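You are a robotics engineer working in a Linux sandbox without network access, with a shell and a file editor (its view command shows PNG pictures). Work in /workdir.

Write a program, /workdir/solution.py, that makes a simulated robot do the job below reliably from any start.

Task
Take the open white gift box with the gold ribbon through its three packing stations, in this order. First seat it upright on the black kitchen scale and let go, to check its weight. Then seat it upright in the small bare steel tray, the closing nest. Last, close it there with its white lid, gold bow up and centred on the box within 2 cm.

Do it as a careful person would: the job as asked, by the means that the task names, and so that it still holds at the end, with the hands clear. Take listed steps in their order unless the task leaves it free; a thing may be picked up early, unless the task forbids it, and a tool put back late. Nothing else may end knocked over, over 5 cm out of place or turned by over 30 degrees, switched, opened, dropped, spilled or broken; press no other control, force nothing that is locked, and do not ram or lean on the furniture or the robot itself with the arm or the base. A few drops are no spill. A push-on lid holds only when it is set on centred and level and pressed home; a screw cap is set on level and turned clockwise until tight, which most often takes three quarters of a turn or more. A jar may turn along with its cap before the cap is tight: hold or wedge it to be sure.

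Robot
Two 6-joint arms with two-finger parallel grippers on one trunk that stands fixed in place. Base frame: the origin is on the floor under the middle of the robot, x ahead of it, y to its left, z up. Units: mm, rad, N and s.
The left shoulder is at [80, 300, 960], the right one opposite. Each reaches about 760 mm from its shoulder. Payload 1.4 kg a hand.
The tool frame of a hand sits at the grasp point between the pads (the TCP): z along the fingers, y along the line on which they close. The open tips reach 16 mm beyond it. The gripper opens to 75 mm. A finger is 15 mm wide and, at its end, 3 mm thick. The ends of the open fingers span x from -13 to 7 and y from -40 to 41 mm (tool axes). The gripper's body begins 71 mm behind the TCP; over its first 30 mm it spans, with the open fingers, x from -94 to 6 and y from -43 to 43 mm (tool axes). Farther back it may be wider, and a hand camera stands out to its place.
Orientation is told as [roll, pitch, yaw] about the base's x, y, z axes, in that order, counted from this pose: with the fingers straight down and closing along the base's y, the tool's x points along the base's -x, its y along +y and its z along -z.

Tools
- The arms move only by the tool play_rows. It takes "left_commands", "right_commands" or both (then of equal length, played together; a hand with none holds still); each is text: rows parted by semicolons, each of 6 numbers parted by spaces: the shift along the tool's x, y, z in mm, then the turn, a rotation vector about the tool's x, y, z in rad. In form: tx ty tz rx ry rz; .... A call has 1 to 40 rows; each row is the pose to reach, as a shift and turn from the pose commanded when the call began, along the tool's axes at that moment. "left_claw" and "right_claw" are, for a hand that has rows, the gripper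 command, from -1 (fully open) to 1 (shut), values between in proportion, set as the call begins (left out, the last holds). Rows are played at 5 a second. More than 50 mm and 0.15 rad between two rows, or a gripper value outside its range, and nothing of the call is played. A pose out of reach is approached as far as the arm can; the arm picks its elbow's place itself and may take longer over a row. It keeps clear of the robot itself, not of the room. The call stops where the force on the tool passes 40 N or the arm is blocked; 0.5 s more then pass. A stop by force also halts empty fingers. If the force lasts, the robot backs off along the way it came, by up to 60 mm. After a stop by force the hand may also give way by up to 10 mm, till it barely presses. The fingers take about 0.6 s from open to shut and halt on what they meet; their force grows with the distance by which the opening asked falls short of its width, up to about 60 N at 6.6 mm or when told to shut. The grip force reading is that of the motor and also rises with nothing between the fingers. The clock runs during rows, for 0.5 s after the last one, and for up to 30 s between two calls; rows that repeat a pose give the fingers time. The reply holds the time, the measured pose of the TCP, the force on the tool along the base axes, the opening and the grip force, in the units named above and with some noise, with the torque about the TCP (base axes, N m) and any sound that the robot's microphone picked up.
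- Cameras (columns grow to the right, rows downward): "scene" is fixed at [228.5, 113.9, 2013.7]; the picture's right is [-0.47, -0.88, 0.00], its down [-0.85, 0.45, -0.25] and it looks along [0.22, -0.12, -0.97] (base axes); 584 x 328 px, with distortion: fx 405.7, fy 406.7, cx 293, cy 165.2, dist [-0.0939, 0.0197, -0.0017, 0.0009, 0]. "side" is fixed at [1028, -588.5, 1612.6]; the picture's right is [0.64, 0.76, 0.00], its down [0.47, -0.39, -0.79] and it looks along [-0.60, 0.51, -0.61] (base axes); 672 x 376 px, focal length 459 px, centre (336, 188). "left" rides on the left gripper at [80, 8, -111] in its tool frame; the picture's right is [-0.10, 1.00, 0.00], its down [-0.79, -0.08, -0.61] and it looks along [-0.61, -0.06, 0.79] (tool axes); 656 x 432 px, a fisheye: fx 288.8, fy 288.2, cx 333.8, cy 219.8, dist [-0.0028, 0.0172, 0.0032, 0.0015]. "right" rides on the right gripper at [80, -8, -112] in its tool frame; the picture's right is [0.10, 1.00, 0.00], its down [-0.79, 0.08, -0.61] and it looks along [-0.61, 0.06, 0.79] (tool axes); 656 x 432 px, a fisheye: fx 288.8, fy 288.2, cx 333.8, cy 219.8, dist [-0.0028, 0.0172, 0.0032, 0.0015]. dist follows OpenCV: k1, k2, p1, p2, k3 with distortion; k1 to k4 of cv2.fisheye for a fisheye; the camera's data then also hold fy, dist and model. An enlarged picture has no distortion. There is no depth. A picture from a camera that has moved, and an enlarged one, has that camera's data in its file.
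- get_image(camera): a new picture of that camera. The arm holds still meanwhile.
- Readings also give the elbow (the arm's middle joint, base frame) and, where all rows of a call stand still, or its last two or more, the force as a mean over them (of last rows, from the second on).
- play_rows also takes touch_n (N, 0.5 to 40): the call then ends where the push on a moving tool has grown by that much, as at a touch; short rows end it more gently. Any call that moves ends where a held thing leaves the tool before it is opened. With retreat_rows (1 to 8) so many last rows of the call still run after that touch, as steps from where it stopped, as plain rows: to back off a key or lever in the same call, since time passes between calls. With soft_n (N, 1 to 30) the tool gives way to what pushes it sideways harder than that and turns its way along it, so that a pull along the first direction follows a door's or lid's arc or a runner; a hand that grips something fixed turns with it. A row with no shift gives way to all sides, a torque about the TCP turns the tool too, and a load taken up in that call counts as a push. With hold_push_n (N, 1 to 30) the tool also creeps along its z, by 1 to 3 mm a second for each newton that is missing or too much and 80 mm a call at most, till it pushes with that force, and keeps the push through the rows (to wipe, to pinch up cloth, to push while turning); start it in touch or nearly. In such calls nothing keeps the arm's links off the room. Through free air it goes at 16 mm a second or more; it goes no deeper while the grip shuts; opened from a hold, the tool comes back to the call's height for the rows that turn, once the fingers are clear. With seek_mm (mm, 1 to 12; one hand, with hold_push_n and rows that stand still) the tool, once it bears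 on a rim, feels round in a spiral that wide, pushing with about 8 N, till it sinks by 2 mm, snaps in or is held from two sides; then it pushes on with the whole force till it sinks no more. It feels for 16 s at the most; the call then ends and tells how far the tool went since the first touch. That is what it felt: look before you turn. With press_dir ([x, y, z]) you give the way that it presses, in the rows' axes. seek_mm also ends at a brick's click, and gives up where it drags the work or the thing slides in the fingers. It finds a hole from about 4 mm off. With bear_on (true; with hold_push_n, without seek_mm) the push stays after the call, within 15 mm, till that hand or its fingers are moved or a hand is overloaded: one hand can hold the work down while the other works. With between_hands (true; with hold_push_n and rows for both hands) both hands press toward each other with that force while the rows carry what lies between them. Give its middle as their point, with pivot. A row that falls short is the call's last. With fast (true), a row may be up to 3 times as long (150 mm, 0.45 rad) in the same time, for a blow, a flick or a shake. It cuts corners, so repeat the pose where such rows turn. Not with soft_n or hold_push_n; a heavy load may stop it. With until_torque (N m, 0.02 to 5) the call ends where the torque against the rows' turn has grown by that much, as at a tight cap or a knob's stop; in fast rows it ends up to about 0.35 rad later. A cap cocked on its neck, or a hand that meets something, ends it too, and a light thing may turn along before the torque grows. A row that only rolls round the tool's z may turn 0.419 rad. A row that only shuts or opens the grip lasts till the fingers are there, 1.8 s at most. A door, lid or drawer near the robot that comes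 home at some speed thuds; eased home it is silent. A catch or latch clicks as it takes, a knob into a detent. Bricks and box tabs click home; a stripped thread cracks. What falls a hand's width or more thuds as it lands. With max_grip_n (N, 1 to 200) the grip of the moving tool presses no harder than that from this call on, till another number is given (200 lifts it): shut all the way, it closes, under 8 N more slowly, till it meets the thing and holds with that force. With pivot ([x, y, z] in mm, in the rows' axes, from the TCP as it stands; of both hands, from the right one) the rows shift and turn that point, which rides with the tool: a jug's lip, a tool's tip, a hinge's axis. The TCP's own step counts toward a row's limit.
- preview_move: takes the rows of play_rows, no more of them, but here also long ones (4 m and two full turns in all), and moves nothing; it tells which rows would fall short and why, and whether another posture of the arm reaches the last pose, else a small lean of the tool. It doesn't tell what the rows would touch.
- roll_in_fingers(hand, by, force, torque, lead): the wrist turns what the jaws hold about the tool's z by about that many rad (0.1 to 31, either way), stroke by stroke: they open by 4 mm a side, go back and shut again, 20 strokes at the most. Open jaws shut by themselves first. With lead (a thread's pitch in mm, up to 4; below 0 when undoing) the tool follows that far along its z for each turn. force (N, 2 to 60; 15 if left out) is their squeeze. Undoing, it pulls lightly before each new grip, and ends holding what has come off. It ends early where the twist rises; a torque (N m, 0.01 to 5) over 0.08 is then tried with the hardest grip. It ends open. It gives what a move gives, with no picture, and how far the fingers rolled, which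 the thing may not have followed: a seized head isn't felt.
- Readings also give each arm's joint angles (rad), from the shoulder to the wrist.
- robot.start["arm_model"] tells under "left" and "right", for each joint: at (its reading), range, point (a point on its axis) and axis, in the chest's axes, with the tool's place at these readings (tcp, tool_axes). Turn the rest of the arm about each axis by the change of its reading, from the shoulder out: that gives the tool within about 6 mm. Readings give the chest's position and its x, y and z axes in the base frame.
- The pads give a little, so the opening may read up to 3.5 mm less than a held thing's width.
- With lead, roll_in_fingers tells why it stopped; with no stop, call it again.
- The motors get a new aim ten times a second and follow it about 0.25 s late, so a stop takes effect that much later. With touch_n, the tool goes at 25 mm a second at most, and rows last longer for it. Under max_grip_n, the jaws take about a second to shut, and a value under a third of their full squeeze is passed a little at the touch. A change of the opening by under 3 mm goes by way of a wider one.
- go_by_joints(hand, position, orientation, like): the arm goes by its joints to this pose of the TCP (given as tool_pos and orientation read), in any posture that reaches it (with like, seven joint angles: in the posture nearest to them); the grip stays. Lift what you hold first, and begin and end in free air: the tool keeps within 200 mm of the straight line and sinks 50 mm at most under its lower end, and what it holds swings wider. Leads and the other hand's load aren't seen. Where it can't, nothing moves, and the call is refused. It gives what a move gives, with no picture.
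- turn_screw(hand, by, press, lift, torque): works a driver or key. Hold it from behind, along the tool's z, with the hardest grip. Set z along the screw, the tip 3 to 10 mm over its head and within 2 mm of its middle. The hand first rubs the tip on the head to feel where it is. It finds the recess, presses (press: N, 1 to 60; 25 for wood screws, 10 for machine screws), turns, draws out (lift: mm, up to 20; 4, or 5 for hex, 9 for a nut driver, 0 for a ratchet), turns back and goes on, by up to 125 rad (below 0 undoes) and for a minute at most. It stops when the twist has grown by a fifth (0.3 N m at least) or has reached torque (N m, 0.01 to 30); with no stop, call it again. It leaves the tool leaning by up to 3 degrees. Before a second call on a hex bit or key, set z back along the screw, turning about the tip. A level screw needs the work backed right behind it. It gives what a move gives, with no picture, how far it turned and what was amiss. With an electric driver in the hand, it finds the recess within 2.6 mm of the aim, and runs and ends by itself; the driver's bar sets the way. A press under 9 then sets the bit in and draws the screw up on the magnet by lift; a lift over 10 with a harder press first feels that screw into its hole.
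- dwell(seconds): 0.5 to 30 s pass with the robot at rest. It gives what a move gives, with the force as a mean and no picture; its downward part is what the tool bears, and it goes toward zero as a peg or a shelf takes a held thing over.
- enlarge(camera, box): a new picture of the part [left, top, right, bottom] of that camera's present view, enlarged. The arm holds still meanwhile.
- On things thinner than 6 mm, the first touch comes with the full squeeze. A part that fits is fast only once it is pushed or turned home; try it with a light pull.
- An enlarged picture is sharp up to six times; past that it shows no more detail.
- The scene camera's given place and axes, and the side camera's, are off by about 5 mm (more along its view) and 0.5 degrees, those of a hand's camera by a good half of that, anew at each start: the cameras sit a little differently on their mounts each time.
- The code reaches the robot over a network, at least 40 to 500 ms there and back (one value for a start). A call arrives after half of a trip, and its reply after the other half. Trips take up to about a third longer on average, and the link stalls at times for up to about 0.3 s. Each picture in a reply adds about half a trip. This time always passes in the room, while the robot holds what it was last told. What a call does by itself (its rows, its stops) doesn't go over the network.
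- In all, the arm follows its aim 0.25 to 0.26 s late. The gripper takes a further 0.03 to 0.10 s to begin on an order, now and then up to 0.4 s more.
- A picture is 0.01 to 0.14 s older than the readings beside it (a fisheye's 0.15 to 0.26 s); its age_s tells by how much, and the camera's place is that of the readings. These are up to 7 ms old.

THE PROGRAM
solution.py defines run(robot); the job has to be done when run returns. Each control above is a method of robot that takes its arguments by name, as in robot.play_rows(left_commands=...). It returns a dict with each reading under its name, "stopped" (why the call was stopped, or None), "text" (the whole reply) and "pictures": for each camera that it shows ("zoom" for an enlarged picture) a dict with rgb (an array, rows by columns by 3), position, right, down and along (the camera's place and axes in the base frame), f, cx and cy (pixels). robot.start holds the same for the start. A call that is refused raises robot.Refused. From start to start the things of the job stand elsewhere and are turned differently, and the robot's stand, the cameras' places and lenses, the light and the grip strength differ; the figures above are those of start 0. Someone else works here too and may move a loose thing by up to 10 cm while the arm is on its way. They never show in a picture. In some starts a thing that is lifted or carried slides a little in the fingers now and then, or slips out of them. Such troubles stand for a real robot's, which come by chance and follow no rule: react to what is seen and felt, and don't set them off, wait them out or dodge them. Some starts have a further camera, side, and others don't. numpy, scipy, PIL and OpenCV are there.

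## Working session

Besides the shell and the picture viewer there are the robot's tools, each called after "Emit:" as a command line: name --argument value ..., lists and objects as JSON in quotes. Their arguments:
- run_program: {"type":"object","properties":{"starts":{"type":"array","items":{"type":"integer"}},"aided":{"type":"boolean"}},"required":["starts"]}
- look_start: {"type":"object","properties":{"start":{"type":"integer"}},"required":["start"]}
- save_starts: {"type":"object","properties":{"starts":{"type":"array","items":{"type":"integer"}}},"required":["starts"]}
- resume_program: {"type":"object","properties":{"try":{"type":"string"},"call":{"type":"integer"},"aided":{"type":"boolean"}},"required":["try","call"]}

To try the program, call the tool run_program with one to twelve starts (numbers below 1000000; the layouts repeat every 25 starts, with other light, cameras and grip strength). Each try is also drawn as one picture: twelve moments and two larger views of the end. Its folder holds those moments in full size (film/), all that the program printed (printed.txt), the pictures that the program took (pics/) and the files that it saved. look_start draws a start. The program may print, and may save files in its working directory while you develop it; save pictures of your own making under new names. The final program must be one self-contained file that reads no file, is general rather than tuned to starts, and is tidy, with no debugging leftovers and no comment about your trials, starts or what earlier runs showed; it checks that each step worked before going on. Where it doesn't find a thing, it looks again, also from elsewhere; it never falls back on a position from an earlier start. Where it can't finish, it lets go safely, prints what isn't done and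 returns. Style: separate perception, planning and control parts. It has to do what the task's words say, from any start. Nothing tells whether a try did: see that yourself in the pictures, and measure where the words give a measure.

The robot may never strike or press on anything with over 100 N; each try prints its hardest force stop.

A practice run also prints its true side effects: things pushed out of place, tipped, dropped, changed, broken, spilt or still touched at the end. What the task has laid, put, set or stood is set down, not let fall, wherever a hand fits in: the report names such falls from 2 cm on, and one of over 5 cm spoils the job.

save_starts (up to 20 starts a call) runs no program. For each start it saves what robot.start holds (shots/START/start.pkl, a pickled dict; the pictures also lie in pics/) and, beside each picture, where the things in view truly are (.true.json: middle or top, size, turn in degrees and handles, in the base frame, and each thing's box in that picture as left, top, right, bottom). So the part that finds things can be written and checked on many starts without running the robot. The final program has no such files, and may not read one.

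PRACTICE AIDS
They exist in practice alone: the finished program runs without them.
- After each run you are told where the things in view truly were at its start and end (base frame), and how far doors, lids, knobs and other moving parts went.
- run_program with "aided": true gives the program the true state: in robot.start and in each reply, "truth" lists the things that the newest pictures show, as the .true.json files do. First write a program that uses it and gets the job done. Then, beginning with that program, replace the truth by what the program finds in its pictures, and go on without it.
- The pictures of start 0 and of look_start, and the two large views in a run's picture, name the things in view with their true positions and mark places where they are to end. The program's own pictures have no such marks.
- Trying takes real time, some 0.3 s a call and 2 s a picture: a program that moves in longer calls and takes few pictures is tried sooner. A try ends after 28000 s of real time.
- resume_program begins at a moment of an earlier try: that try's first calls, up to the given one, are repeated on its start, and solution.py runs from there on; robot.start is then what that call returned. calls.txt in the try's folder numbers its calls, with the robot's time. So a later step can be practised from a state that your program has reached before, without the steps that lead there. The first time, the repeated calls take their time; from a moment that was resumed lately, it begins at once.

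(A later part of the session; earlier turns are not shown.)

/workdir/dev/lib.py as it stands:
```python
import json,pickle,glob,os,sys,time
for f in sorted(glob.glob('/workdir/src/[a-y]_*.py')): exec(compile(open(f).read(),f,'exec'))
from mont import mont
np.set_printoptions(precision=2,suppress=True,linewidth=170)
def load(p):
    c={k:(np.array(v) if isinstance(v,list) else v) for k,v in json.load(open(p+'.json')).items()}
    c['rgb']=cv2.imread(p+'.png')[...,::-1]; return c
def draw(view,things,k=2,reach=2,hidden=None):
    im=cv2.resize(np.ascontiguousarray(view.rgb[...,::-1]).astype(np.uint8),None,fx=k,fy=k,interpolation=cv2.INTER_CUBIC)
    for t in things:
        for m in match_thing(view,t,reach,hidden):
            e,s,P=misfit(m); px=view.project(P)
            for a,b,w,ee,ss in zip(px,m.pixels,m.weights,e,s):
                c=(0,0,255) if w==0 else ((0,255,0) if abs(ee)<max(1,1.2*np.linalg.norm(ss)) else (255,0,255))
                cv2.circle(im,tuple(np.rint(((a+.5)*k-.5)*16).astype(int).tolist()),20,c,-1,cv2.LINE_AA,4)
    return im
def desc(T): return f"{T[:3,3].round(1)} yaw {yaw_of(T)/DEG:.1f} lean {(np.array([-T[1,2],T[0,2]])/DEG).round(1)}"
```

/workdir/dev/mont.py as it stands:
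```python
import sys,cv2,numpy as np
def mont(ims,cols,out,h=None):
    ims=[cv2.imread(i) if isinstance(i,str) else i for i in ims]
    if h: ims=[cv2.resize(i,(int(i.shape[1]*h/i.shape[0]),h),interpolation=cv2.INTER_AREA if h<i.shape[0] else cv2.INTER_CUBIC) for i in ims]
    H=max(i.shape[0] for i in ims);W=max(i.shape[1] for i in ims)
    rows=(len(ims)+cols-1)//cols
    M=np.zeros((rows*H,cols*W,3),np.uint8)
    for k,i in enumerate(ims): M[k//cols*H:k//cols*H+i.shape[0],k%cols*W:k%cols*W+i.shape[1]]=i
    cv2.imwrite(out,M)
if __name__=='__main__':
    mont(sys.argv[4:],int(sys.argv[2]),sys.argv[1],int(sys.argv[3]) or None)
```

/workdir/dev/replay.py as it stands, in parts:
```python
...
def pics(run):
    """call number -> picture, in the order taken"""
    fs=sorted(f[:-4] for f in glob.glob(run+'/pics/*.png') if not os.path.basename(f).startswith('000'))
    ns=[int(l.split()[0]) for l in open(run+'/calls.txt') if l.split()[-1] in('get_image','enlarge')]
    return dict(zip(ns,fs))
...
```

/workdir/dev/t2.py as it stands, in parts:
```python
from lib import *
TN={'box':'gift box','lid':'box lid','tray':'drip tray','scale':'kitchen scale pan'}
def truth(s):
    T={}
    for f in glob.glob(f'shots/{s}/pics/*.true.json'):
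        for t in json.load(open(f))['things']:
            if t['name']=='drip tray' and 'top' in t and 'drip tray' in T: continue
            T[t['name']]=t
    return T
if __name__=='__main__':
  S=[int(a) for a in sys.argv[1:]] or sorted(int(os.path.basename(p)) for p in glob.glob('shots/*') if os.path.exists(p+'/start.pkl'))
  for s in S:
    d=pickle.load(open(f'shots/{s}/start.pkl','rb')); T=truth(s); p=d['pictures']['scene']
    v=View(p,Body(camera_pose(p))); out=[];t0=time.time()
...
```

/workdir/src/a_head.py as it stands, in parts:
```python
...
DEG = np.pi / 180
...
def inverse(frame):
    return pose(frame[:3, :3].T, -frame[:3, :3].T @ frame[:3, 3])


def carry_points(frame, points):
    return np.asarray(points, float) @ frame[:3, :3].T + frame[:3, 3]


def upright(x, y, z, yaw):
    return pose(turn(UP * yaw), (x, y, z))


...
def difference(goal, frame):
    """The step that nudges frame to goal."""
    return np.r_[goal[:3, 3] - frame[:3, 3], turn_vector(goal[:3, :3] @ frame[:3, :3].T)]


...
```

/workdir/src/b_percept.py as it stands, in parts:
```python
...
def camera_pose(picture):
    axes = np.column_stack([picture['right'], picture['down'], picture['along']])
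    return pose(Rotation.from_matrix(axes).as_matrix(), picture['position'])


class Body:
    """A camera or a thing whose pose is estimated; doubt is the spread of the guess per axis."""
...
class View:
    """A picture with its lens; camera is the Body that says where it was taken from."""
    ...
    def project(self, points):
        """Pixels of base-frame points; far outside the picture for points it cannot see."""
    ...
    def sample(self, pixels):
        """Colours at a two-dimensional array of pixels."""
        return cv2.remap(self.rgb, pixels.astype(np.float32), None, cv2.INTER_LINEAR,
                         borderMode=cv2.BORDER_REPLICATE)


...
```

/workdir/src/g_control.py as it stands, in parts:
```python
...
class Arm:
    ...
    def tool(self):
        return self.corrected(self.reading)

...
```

View /workdir/v/m.png

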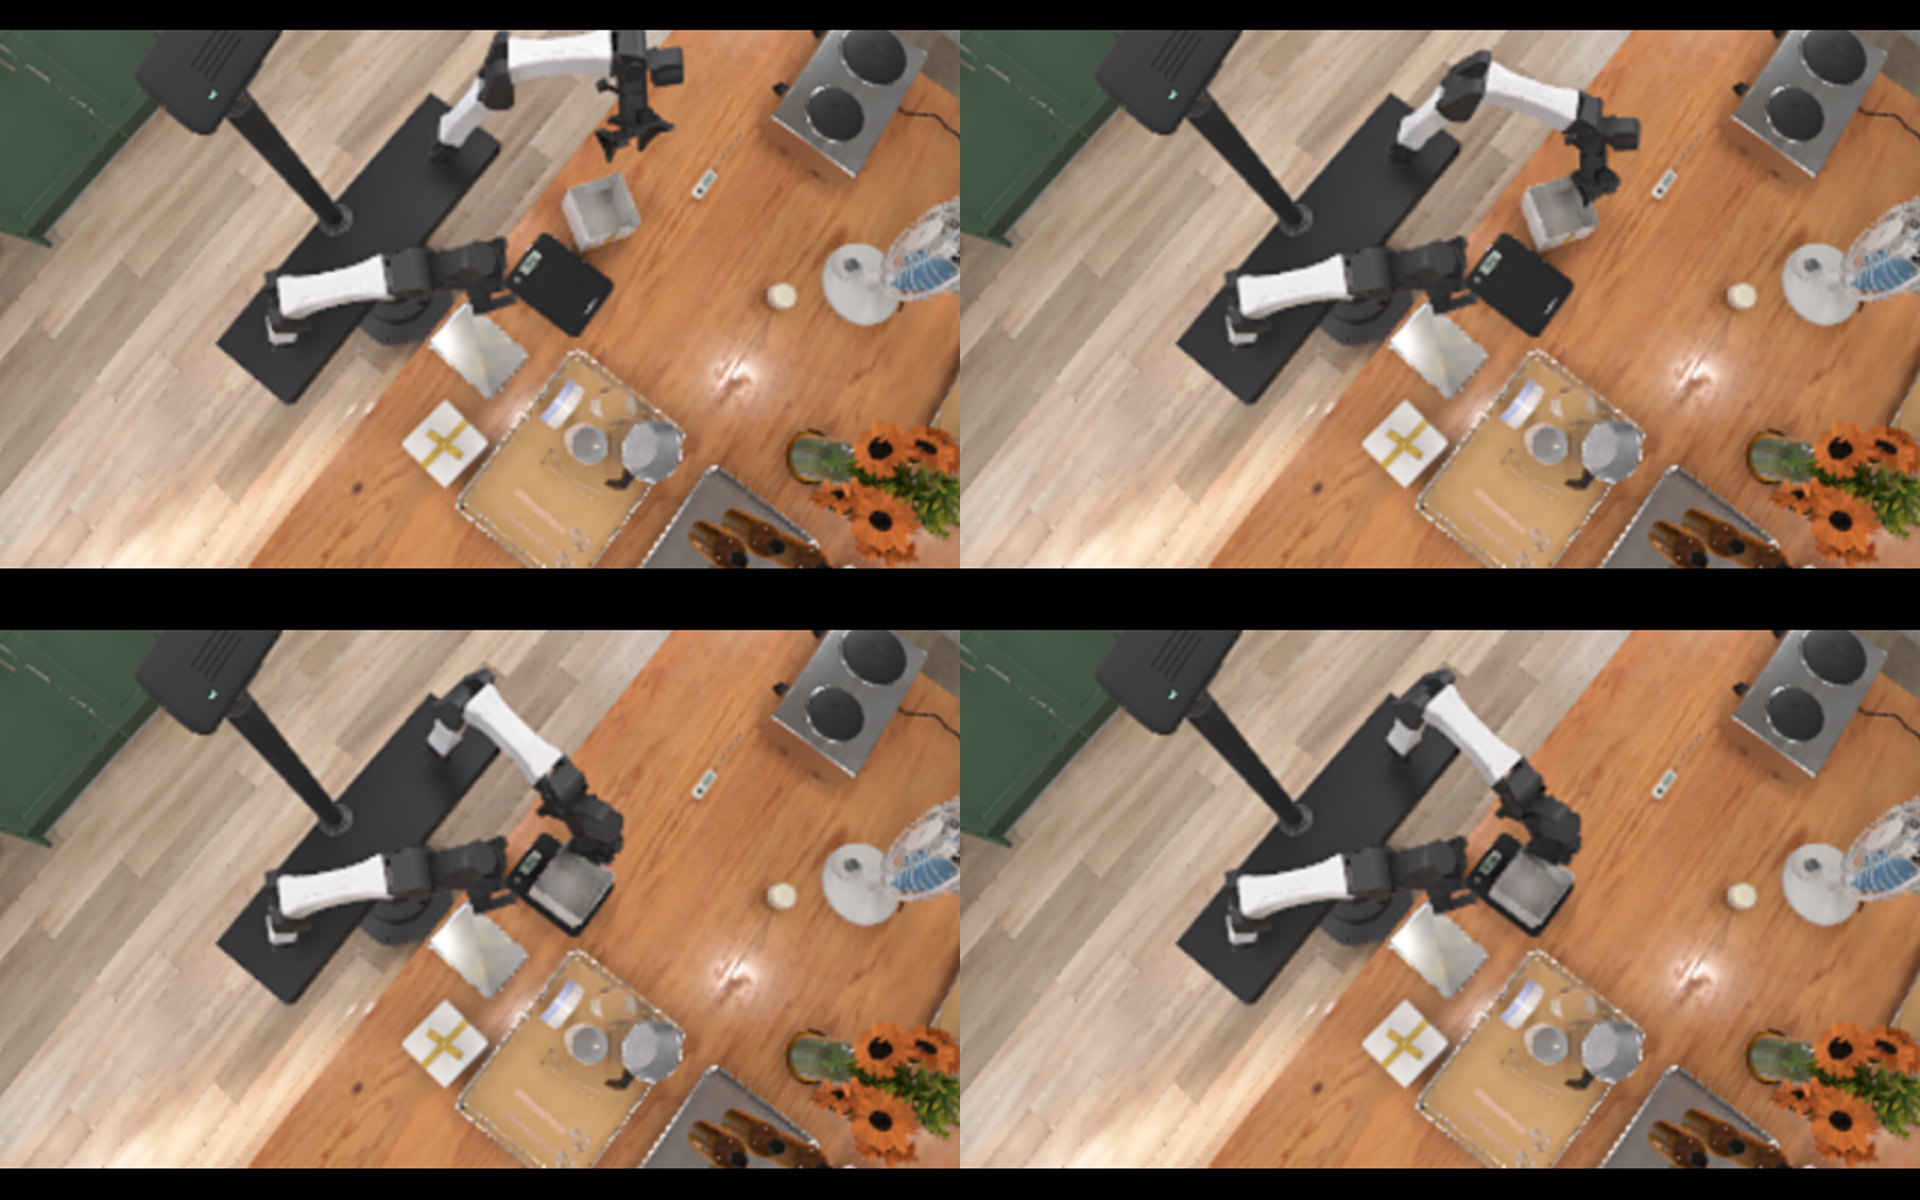

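```bash
cd /workdir; R=runs/008_start5; for f in 003_scene 049_zoom 014_right 050_zoom; do cat $R/pics/$f.json | tr -d ' \n'; echo; done; python3 - <<'EOF'
import sys; sys.path.insert(0,'dev')
from replay import *
run='runs/008_start5'; F=pickle.load(open(run+'/fits.pkl','rb')); P=pics(run)
f=[f for f in F if any(p[0]==41 for p in f['pairs'])][-1]; p=[p for p in f['pairs'] if p[0]==41][0]
print(f['after'][p[1]][0], camera_pose(load(P[3])))
print(difference(f['after'][p[1]][0], camera_pose(load(P[3]))))
pic=load(P[41]); im=cv2.resize((255*(pic['rgb'][60:300,:260,::-1]/255)**0.5).astype(np.uint8),None,fx=4,fy=4,interpolation=cv2.INTER_CUBIC)
cv2.imwrite('v/m.png',im)
EOF
```

```text
{"position":[490.6,-98.5,2061.4],"right":[0.7915,0.6112,0.0],"down":[0.6021,-0.7797,-0.1717],"along":[-0.105,0.1359,-0.9851],"f":297.9,"cx":293.0,"cy":165.2,"fy":298.7,"dist":[-0.0939,0.0197,-0.0017,0.0009,0],"model":"radial","age_s":0.117}
{"position":[490.6,-98.5,2061.4],"right":[0.7915,0.6112,0.0],"down":[0.6021,-0.7797,-0.1717],"along":[-0.105,0.1359,-0.9851],"f":1351.6,"cx":80.6,"cy":208.6,"age_s":0.098}
{"position":[321.0,-28.1,1116.3],"right":[-0.7769,0.6253,-0.0735],"down":[-0.0123,0.1016,0.9947],"along":[0.6296,0.7738,-0.0712],"f":288.8,"cx":333.8,"cy":219.8,"fy":288.2,"dist":[-0.0028,0.0172,0.0032,0.0015],"model":"fisheye","age_s":0.172}
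{"position":[320.9,-27.3,1116.6],"right":[-0.7788,0.623,-0.0734],"down":[-0.0133,0.1006,0.9948],"along":[0.6272,0.7757,-0.0701],"f":612.1,"cx":282.3,"cy":673.5,"age_s":0.195}
[[   0.79    0.6    -0.09  490.08]
 [   0.61   -0.78    0.13  -98.33]
 [   0.01   -0.16   -0.99 2054.12]
 [   0.      0.      0.      1.  ]] [[   0.79    0.6    -0.1   490.6 ]
 [   0.61   -0.78    0.14  -98.5 ]
 [  -0.     -0.17   -0.99 2061.4 ]
 [   0.      0.      0.      1.  ]]
[-0.52  0.17 -7.28 -0.   -0.01  0.  ]
```

View /workdir/v/m.png

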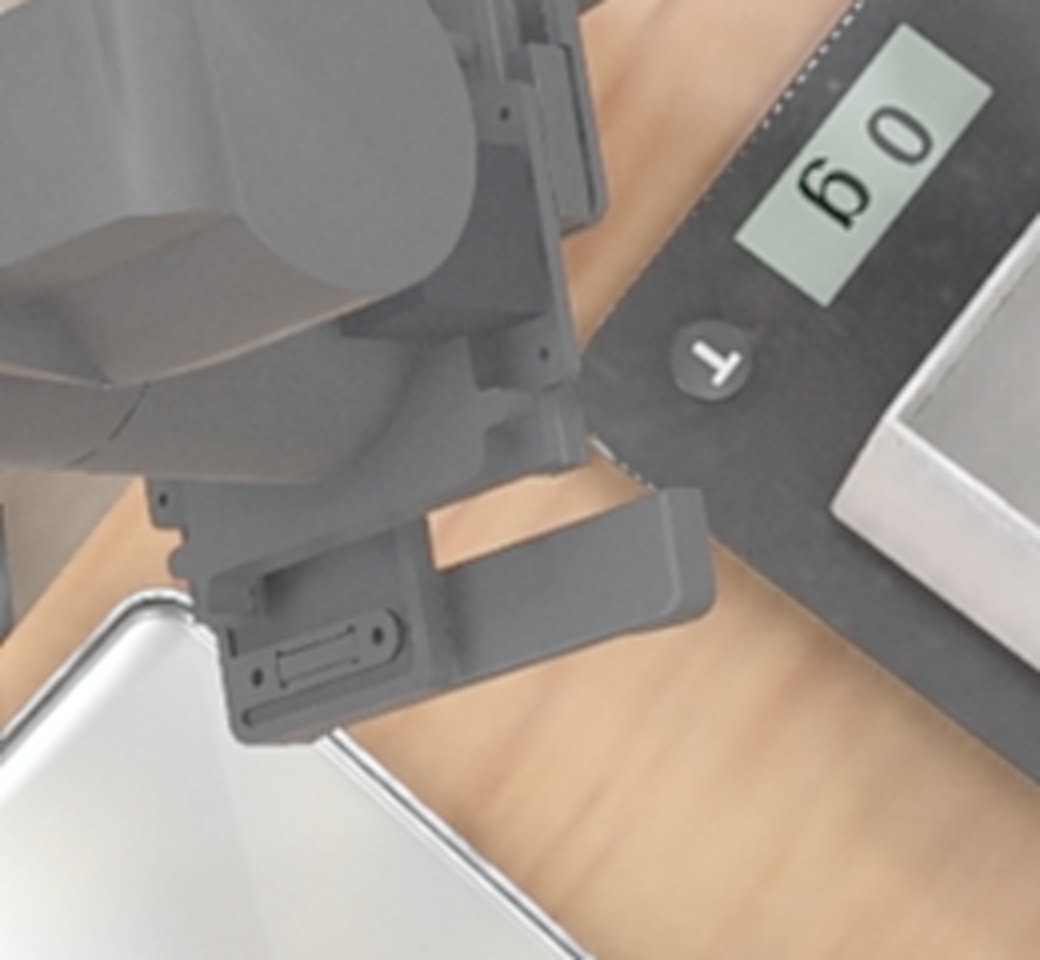

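```bash
cd /workdir; python3 - <<'EOF'
import sys; sys.path.insert(0,'dev')
from replay import *
run='runs/008_start5'; F=pickle.load(open(run+'/fits.pkl','rb')); P=pics(run)
for f in F:
    n=f['pairs'][0][0]
    if n in(16,25,33,41,44):
        p=f['pairs'][0]; th=f['after'][p[2]][0]; tool=f['arms'][0][0]
        g=inverse(th)@tool
        print(n,desc(th),'tool',tool[:3,3].round(1),'grasp',g[:3,3].round(1),g[:3,2].round(2),g[:3,1].round(2))
EOF
cat runs/008_start5/printed.txt | tail -5; R=runs/008_start5; python3 dev/mont.py v/m.png 3 600 $R/pics/032_zoom.png $R/pics/041_zoom.png $R/pics/019_left.png
```

```text
16 [478.5 386.6 910. ] yaw 57.1 lean [0. 0.] tool [ 481.2  462.4 1030.9] grasp [ 65.2  38.9 120.9] [-0.01 -0.71 -0.71] [ 1.   -0.   -0.01]
25 [517.3 202.7 929.8] yaw 88.8 lean [ 0.7 -1.8] tool [ 517.6  263.7 1021.4] grasp [62.2 -1.8 90.7] [ 0.   -0.66 -0.75] [ 1.    0.01 -0.01]
33 [520.1 192.7 942.5] yaw 89.4 lean [-0.2  0.2] tool [ 524.6  257.4 1032. ] grasp [64.4 -3.6 89.7] [ 0.   -0.66 -0.75] [ 1.    0.02 -0.01]
41 [521.4 196.2 938.3] yaw 89.6 lean [-0.1 -0.3] tool [ 525.2  260.6 1027. ] grasp [64.3 -3.9 88.9] [ 0.   -0.66 -0.75] [ 1.    0.02 -0.01]
44 [522.9 196.1 929.2] yaw 89.7 lean [-0.2 -0.6] tool [ 526.7  261.  1017.2] grasp [64.6 -4.5 88.1] [ 0.   -0.67 -0.74] [ 1.    0.02 -0.01]
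    ~~~~~~~~~~~^^^^^^^^^^^^^^^^^^^^^^^
  File "solution.py", line 631, in search
    raise Trouble(f'the {name} is not to be seen')
<run_path>.Trouble: the box is not to be seen
```

View /workdir/v/m.png

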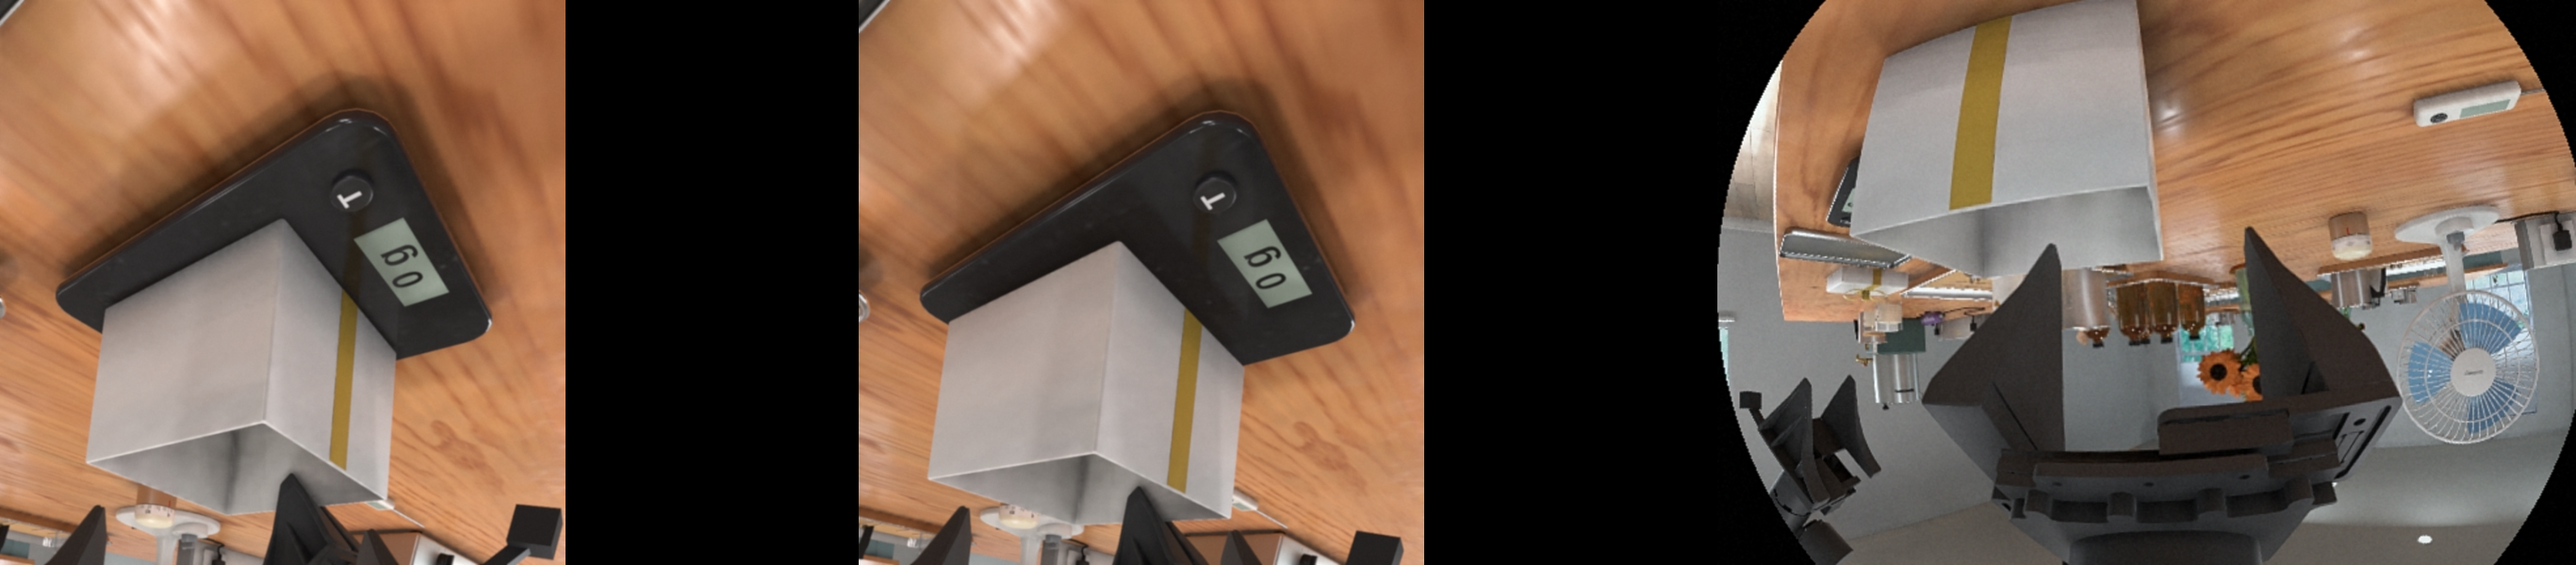

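```bash
cd /workdir; cat > dev/t5.py <<'EOF'
from lib import *
from t2 import truth
ims=[]
for s in [x for x in range(25) if x!=7]:
    T=truth(s); im=np.full((330,480,3),255,np.uint8)
    px=lambda p:(int(240-p[1]/3),int(330-(p[0]-250)/3))
    for n,t in T.items():
        c=t.get('centre',t.get('top')); sz=t.get('size')
        if sz is None or c is None: continue
        if c[2]<900: continue
        F=upright(c[0],c[1],0,t.get('yaw',0)*DEG)
        P=[px(p) for p in carry_points(F,[[a*sz[0]/2,b*sz[1]/2,0] for a,b in((1,1),(1,-1),(-1,-1),(-1,1))])]
        main=n in('gift box','box lid','drip tray','kitchen scale','kitchen scale pan')
        cv2.polylines(im,[np.array(P)],True,(0,150,0) if main else (0,0,255),1)
        if not main and c[0]<850 and len(sz)>2: cv2.putText(im,f'{sz[2]:.0f}',px(c),0,0.3,(200,0,0))
    cv2.putText(im,str(s),(5,20),0,0.6,(0,0,0)); cv2.line(im,px((650,700)),px((650,-700)),(200,200,200)); cv2.rectangle(im,(0,0),(479,329),(0,0,0))
    ims.append(im)
mont(ims,5,'v/m.png')
for s in sorted(int(os.path.basename(p)) for p in glob.glob('shots/*') if os.path.exists(p+'/start.pkl')):
    d=pickle.load(open(f'shots/{s}/start.pkl','rb')); T=truth(s); p=d['pictures']['scene']; v=View(p,Body(camera_pose(p))); o=[]
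    for n in('gift box','box lid','drip tray','kitchen scale pan'):
        c=np.array(T[n].get('centre',T[n].get('top')),float); q=v.project(c); sc=v.focal[0]/np.linalg.norm(c-p['position'])
        o.append(min(*q,*(v.size-q))/sc)
    print(s,np.round(o),end='; ')
EOF
python3 dev/t5.py
```

```text
0 [407. 325. 405. 418.]; 1 [301. 398. 500. 526.]; 2 [380. 407. 466. 380.]; 3 [507. 287. 431. 489.]; 4 [478. 300. 528. 569.]; 5 [464. 277. 506. 632.]; 6 [326. 400. 411. 334.]; 8 [392. 360. 388. 391.]; 9 [160. 518. 557. 351.]; 10 [390. 378. 566. 612.]; 11 [302. 386. 529. 564.]; 12 [406. 274. 277. 340.]; 13 [403. 284. 502. 542.]; 14 [284. 390. 338. 220.]; 15 [426. 383. 420. 376.]; 16 [204. 515. 511. 299.]; 17 [201. 509. 371. 235.]; 18 [339. 379. 469. 467.]; 19 [252. 524. 564. 374.]; 20 [436. 265. 356. 432.]; 21 [246. 398. 577. 522.]; 22 [418. 399. 720. 596.]; 23 [354. 450. 461. 390.]; 24 [451. 417. 749. 678.]; 25 [484. 297. 438. 556.]; 26 [400. 328. 458. 554.]; 27 [495. 266. 311. 370.]; 28 [177. 527. 600. 364.]; 29 [282. 291. 345. 279.]; 30 [350. 565. 579. 409.]; 31 [258. 315. 283. 223.]; 33 [212. 553. 535. 387.]; 34 [375. 385. 377. 358.]; 35 [440. 279. 347. 327.]; 36 [432. 369. 405. 384.]; 37 [166. 542. 430. 305.]; 38 [454. 260. 369. 415.]; 39 [525. 299. 507. 708.]; 
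```

View /workdir/v/m.png

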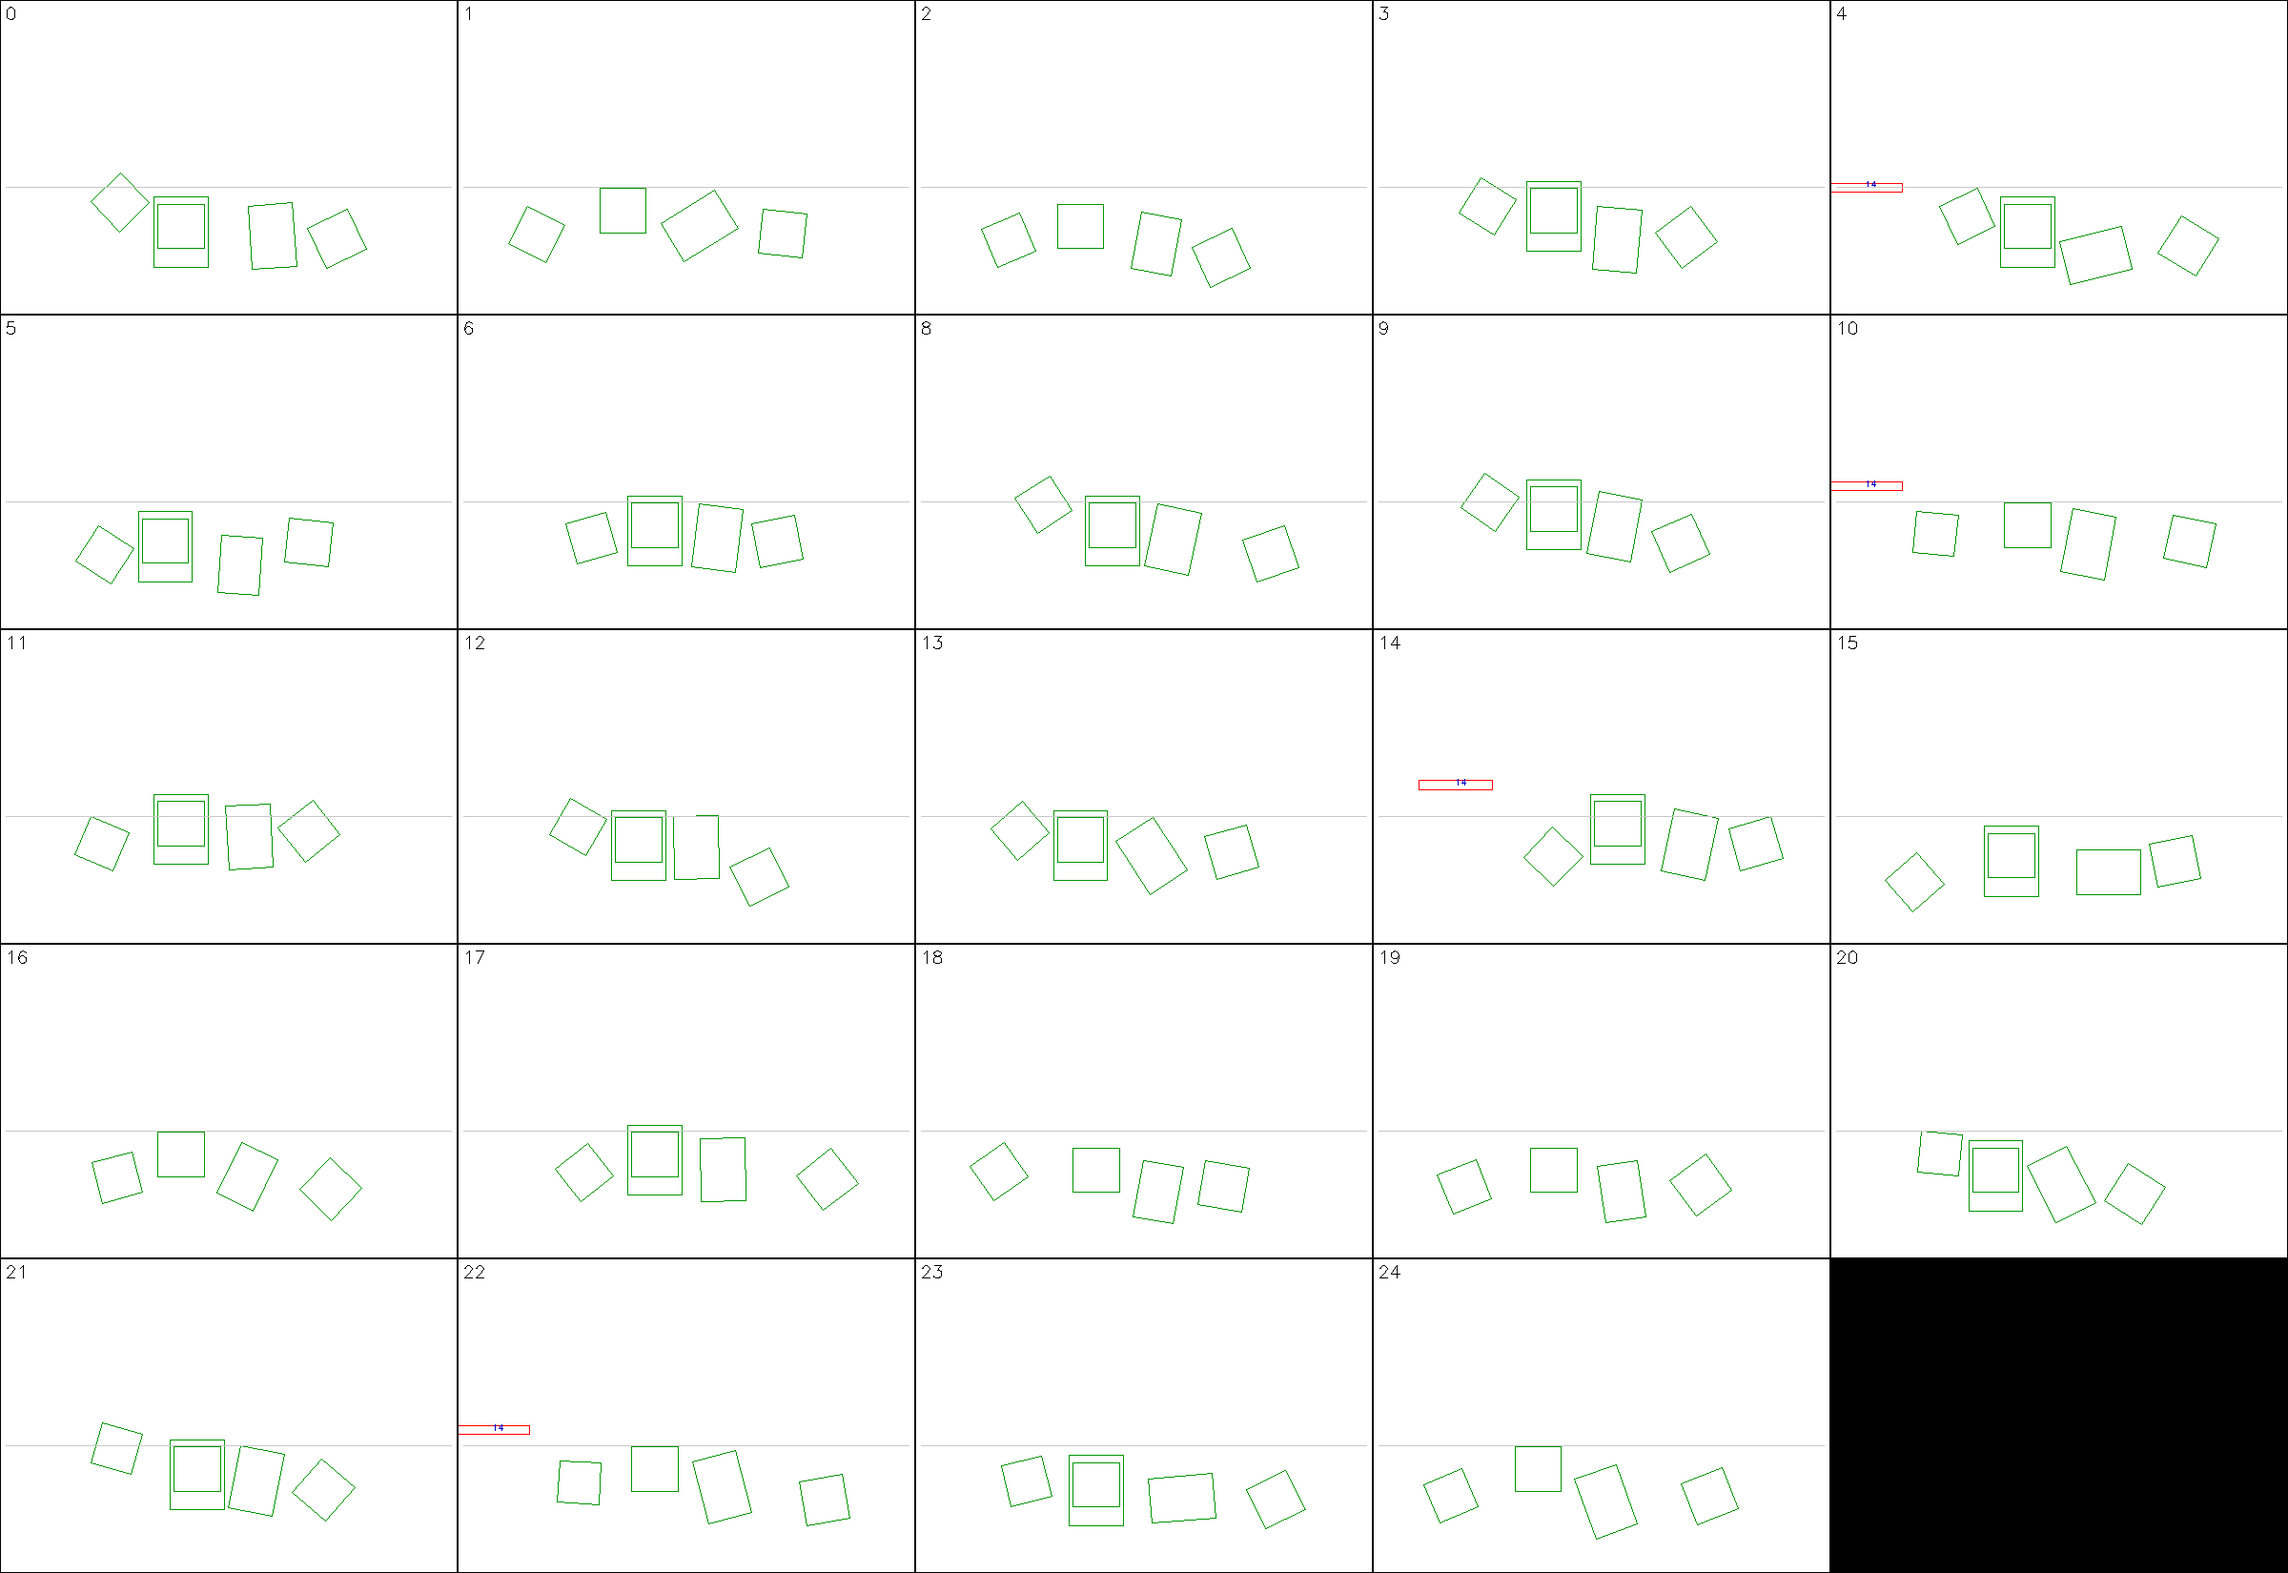

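```bash
cd /workdir; cat > dev/t6.py <<'EOF'
from lib import *
ims=[]
for s in [x for x in range(25) if x!=7]:
    d=pickle.load(open(f'shots/{s}/start.pkl','rb')); p=d['pictures']['scene']; v=View(p,Body(camera_pose(p)))
    y,x=np.meshgrid(np.arange(700,-700,-3.),np.arange(1000,300,-3.))
    im=v.sample(v.project(np.dstack([x,y,0*x+930])))[...,::-1].astype(np.uint8).copy()
    cv2.line(im,(0,100),(500,100),(0,255,0)); cv2.putText(im,str(s),(5,20),0,0.6,(0,0,255),2); ims.append(im)
mont(ims,4,'v/m.png')
EOF
python3 dev/t6.py
```

```text
(no output)
```

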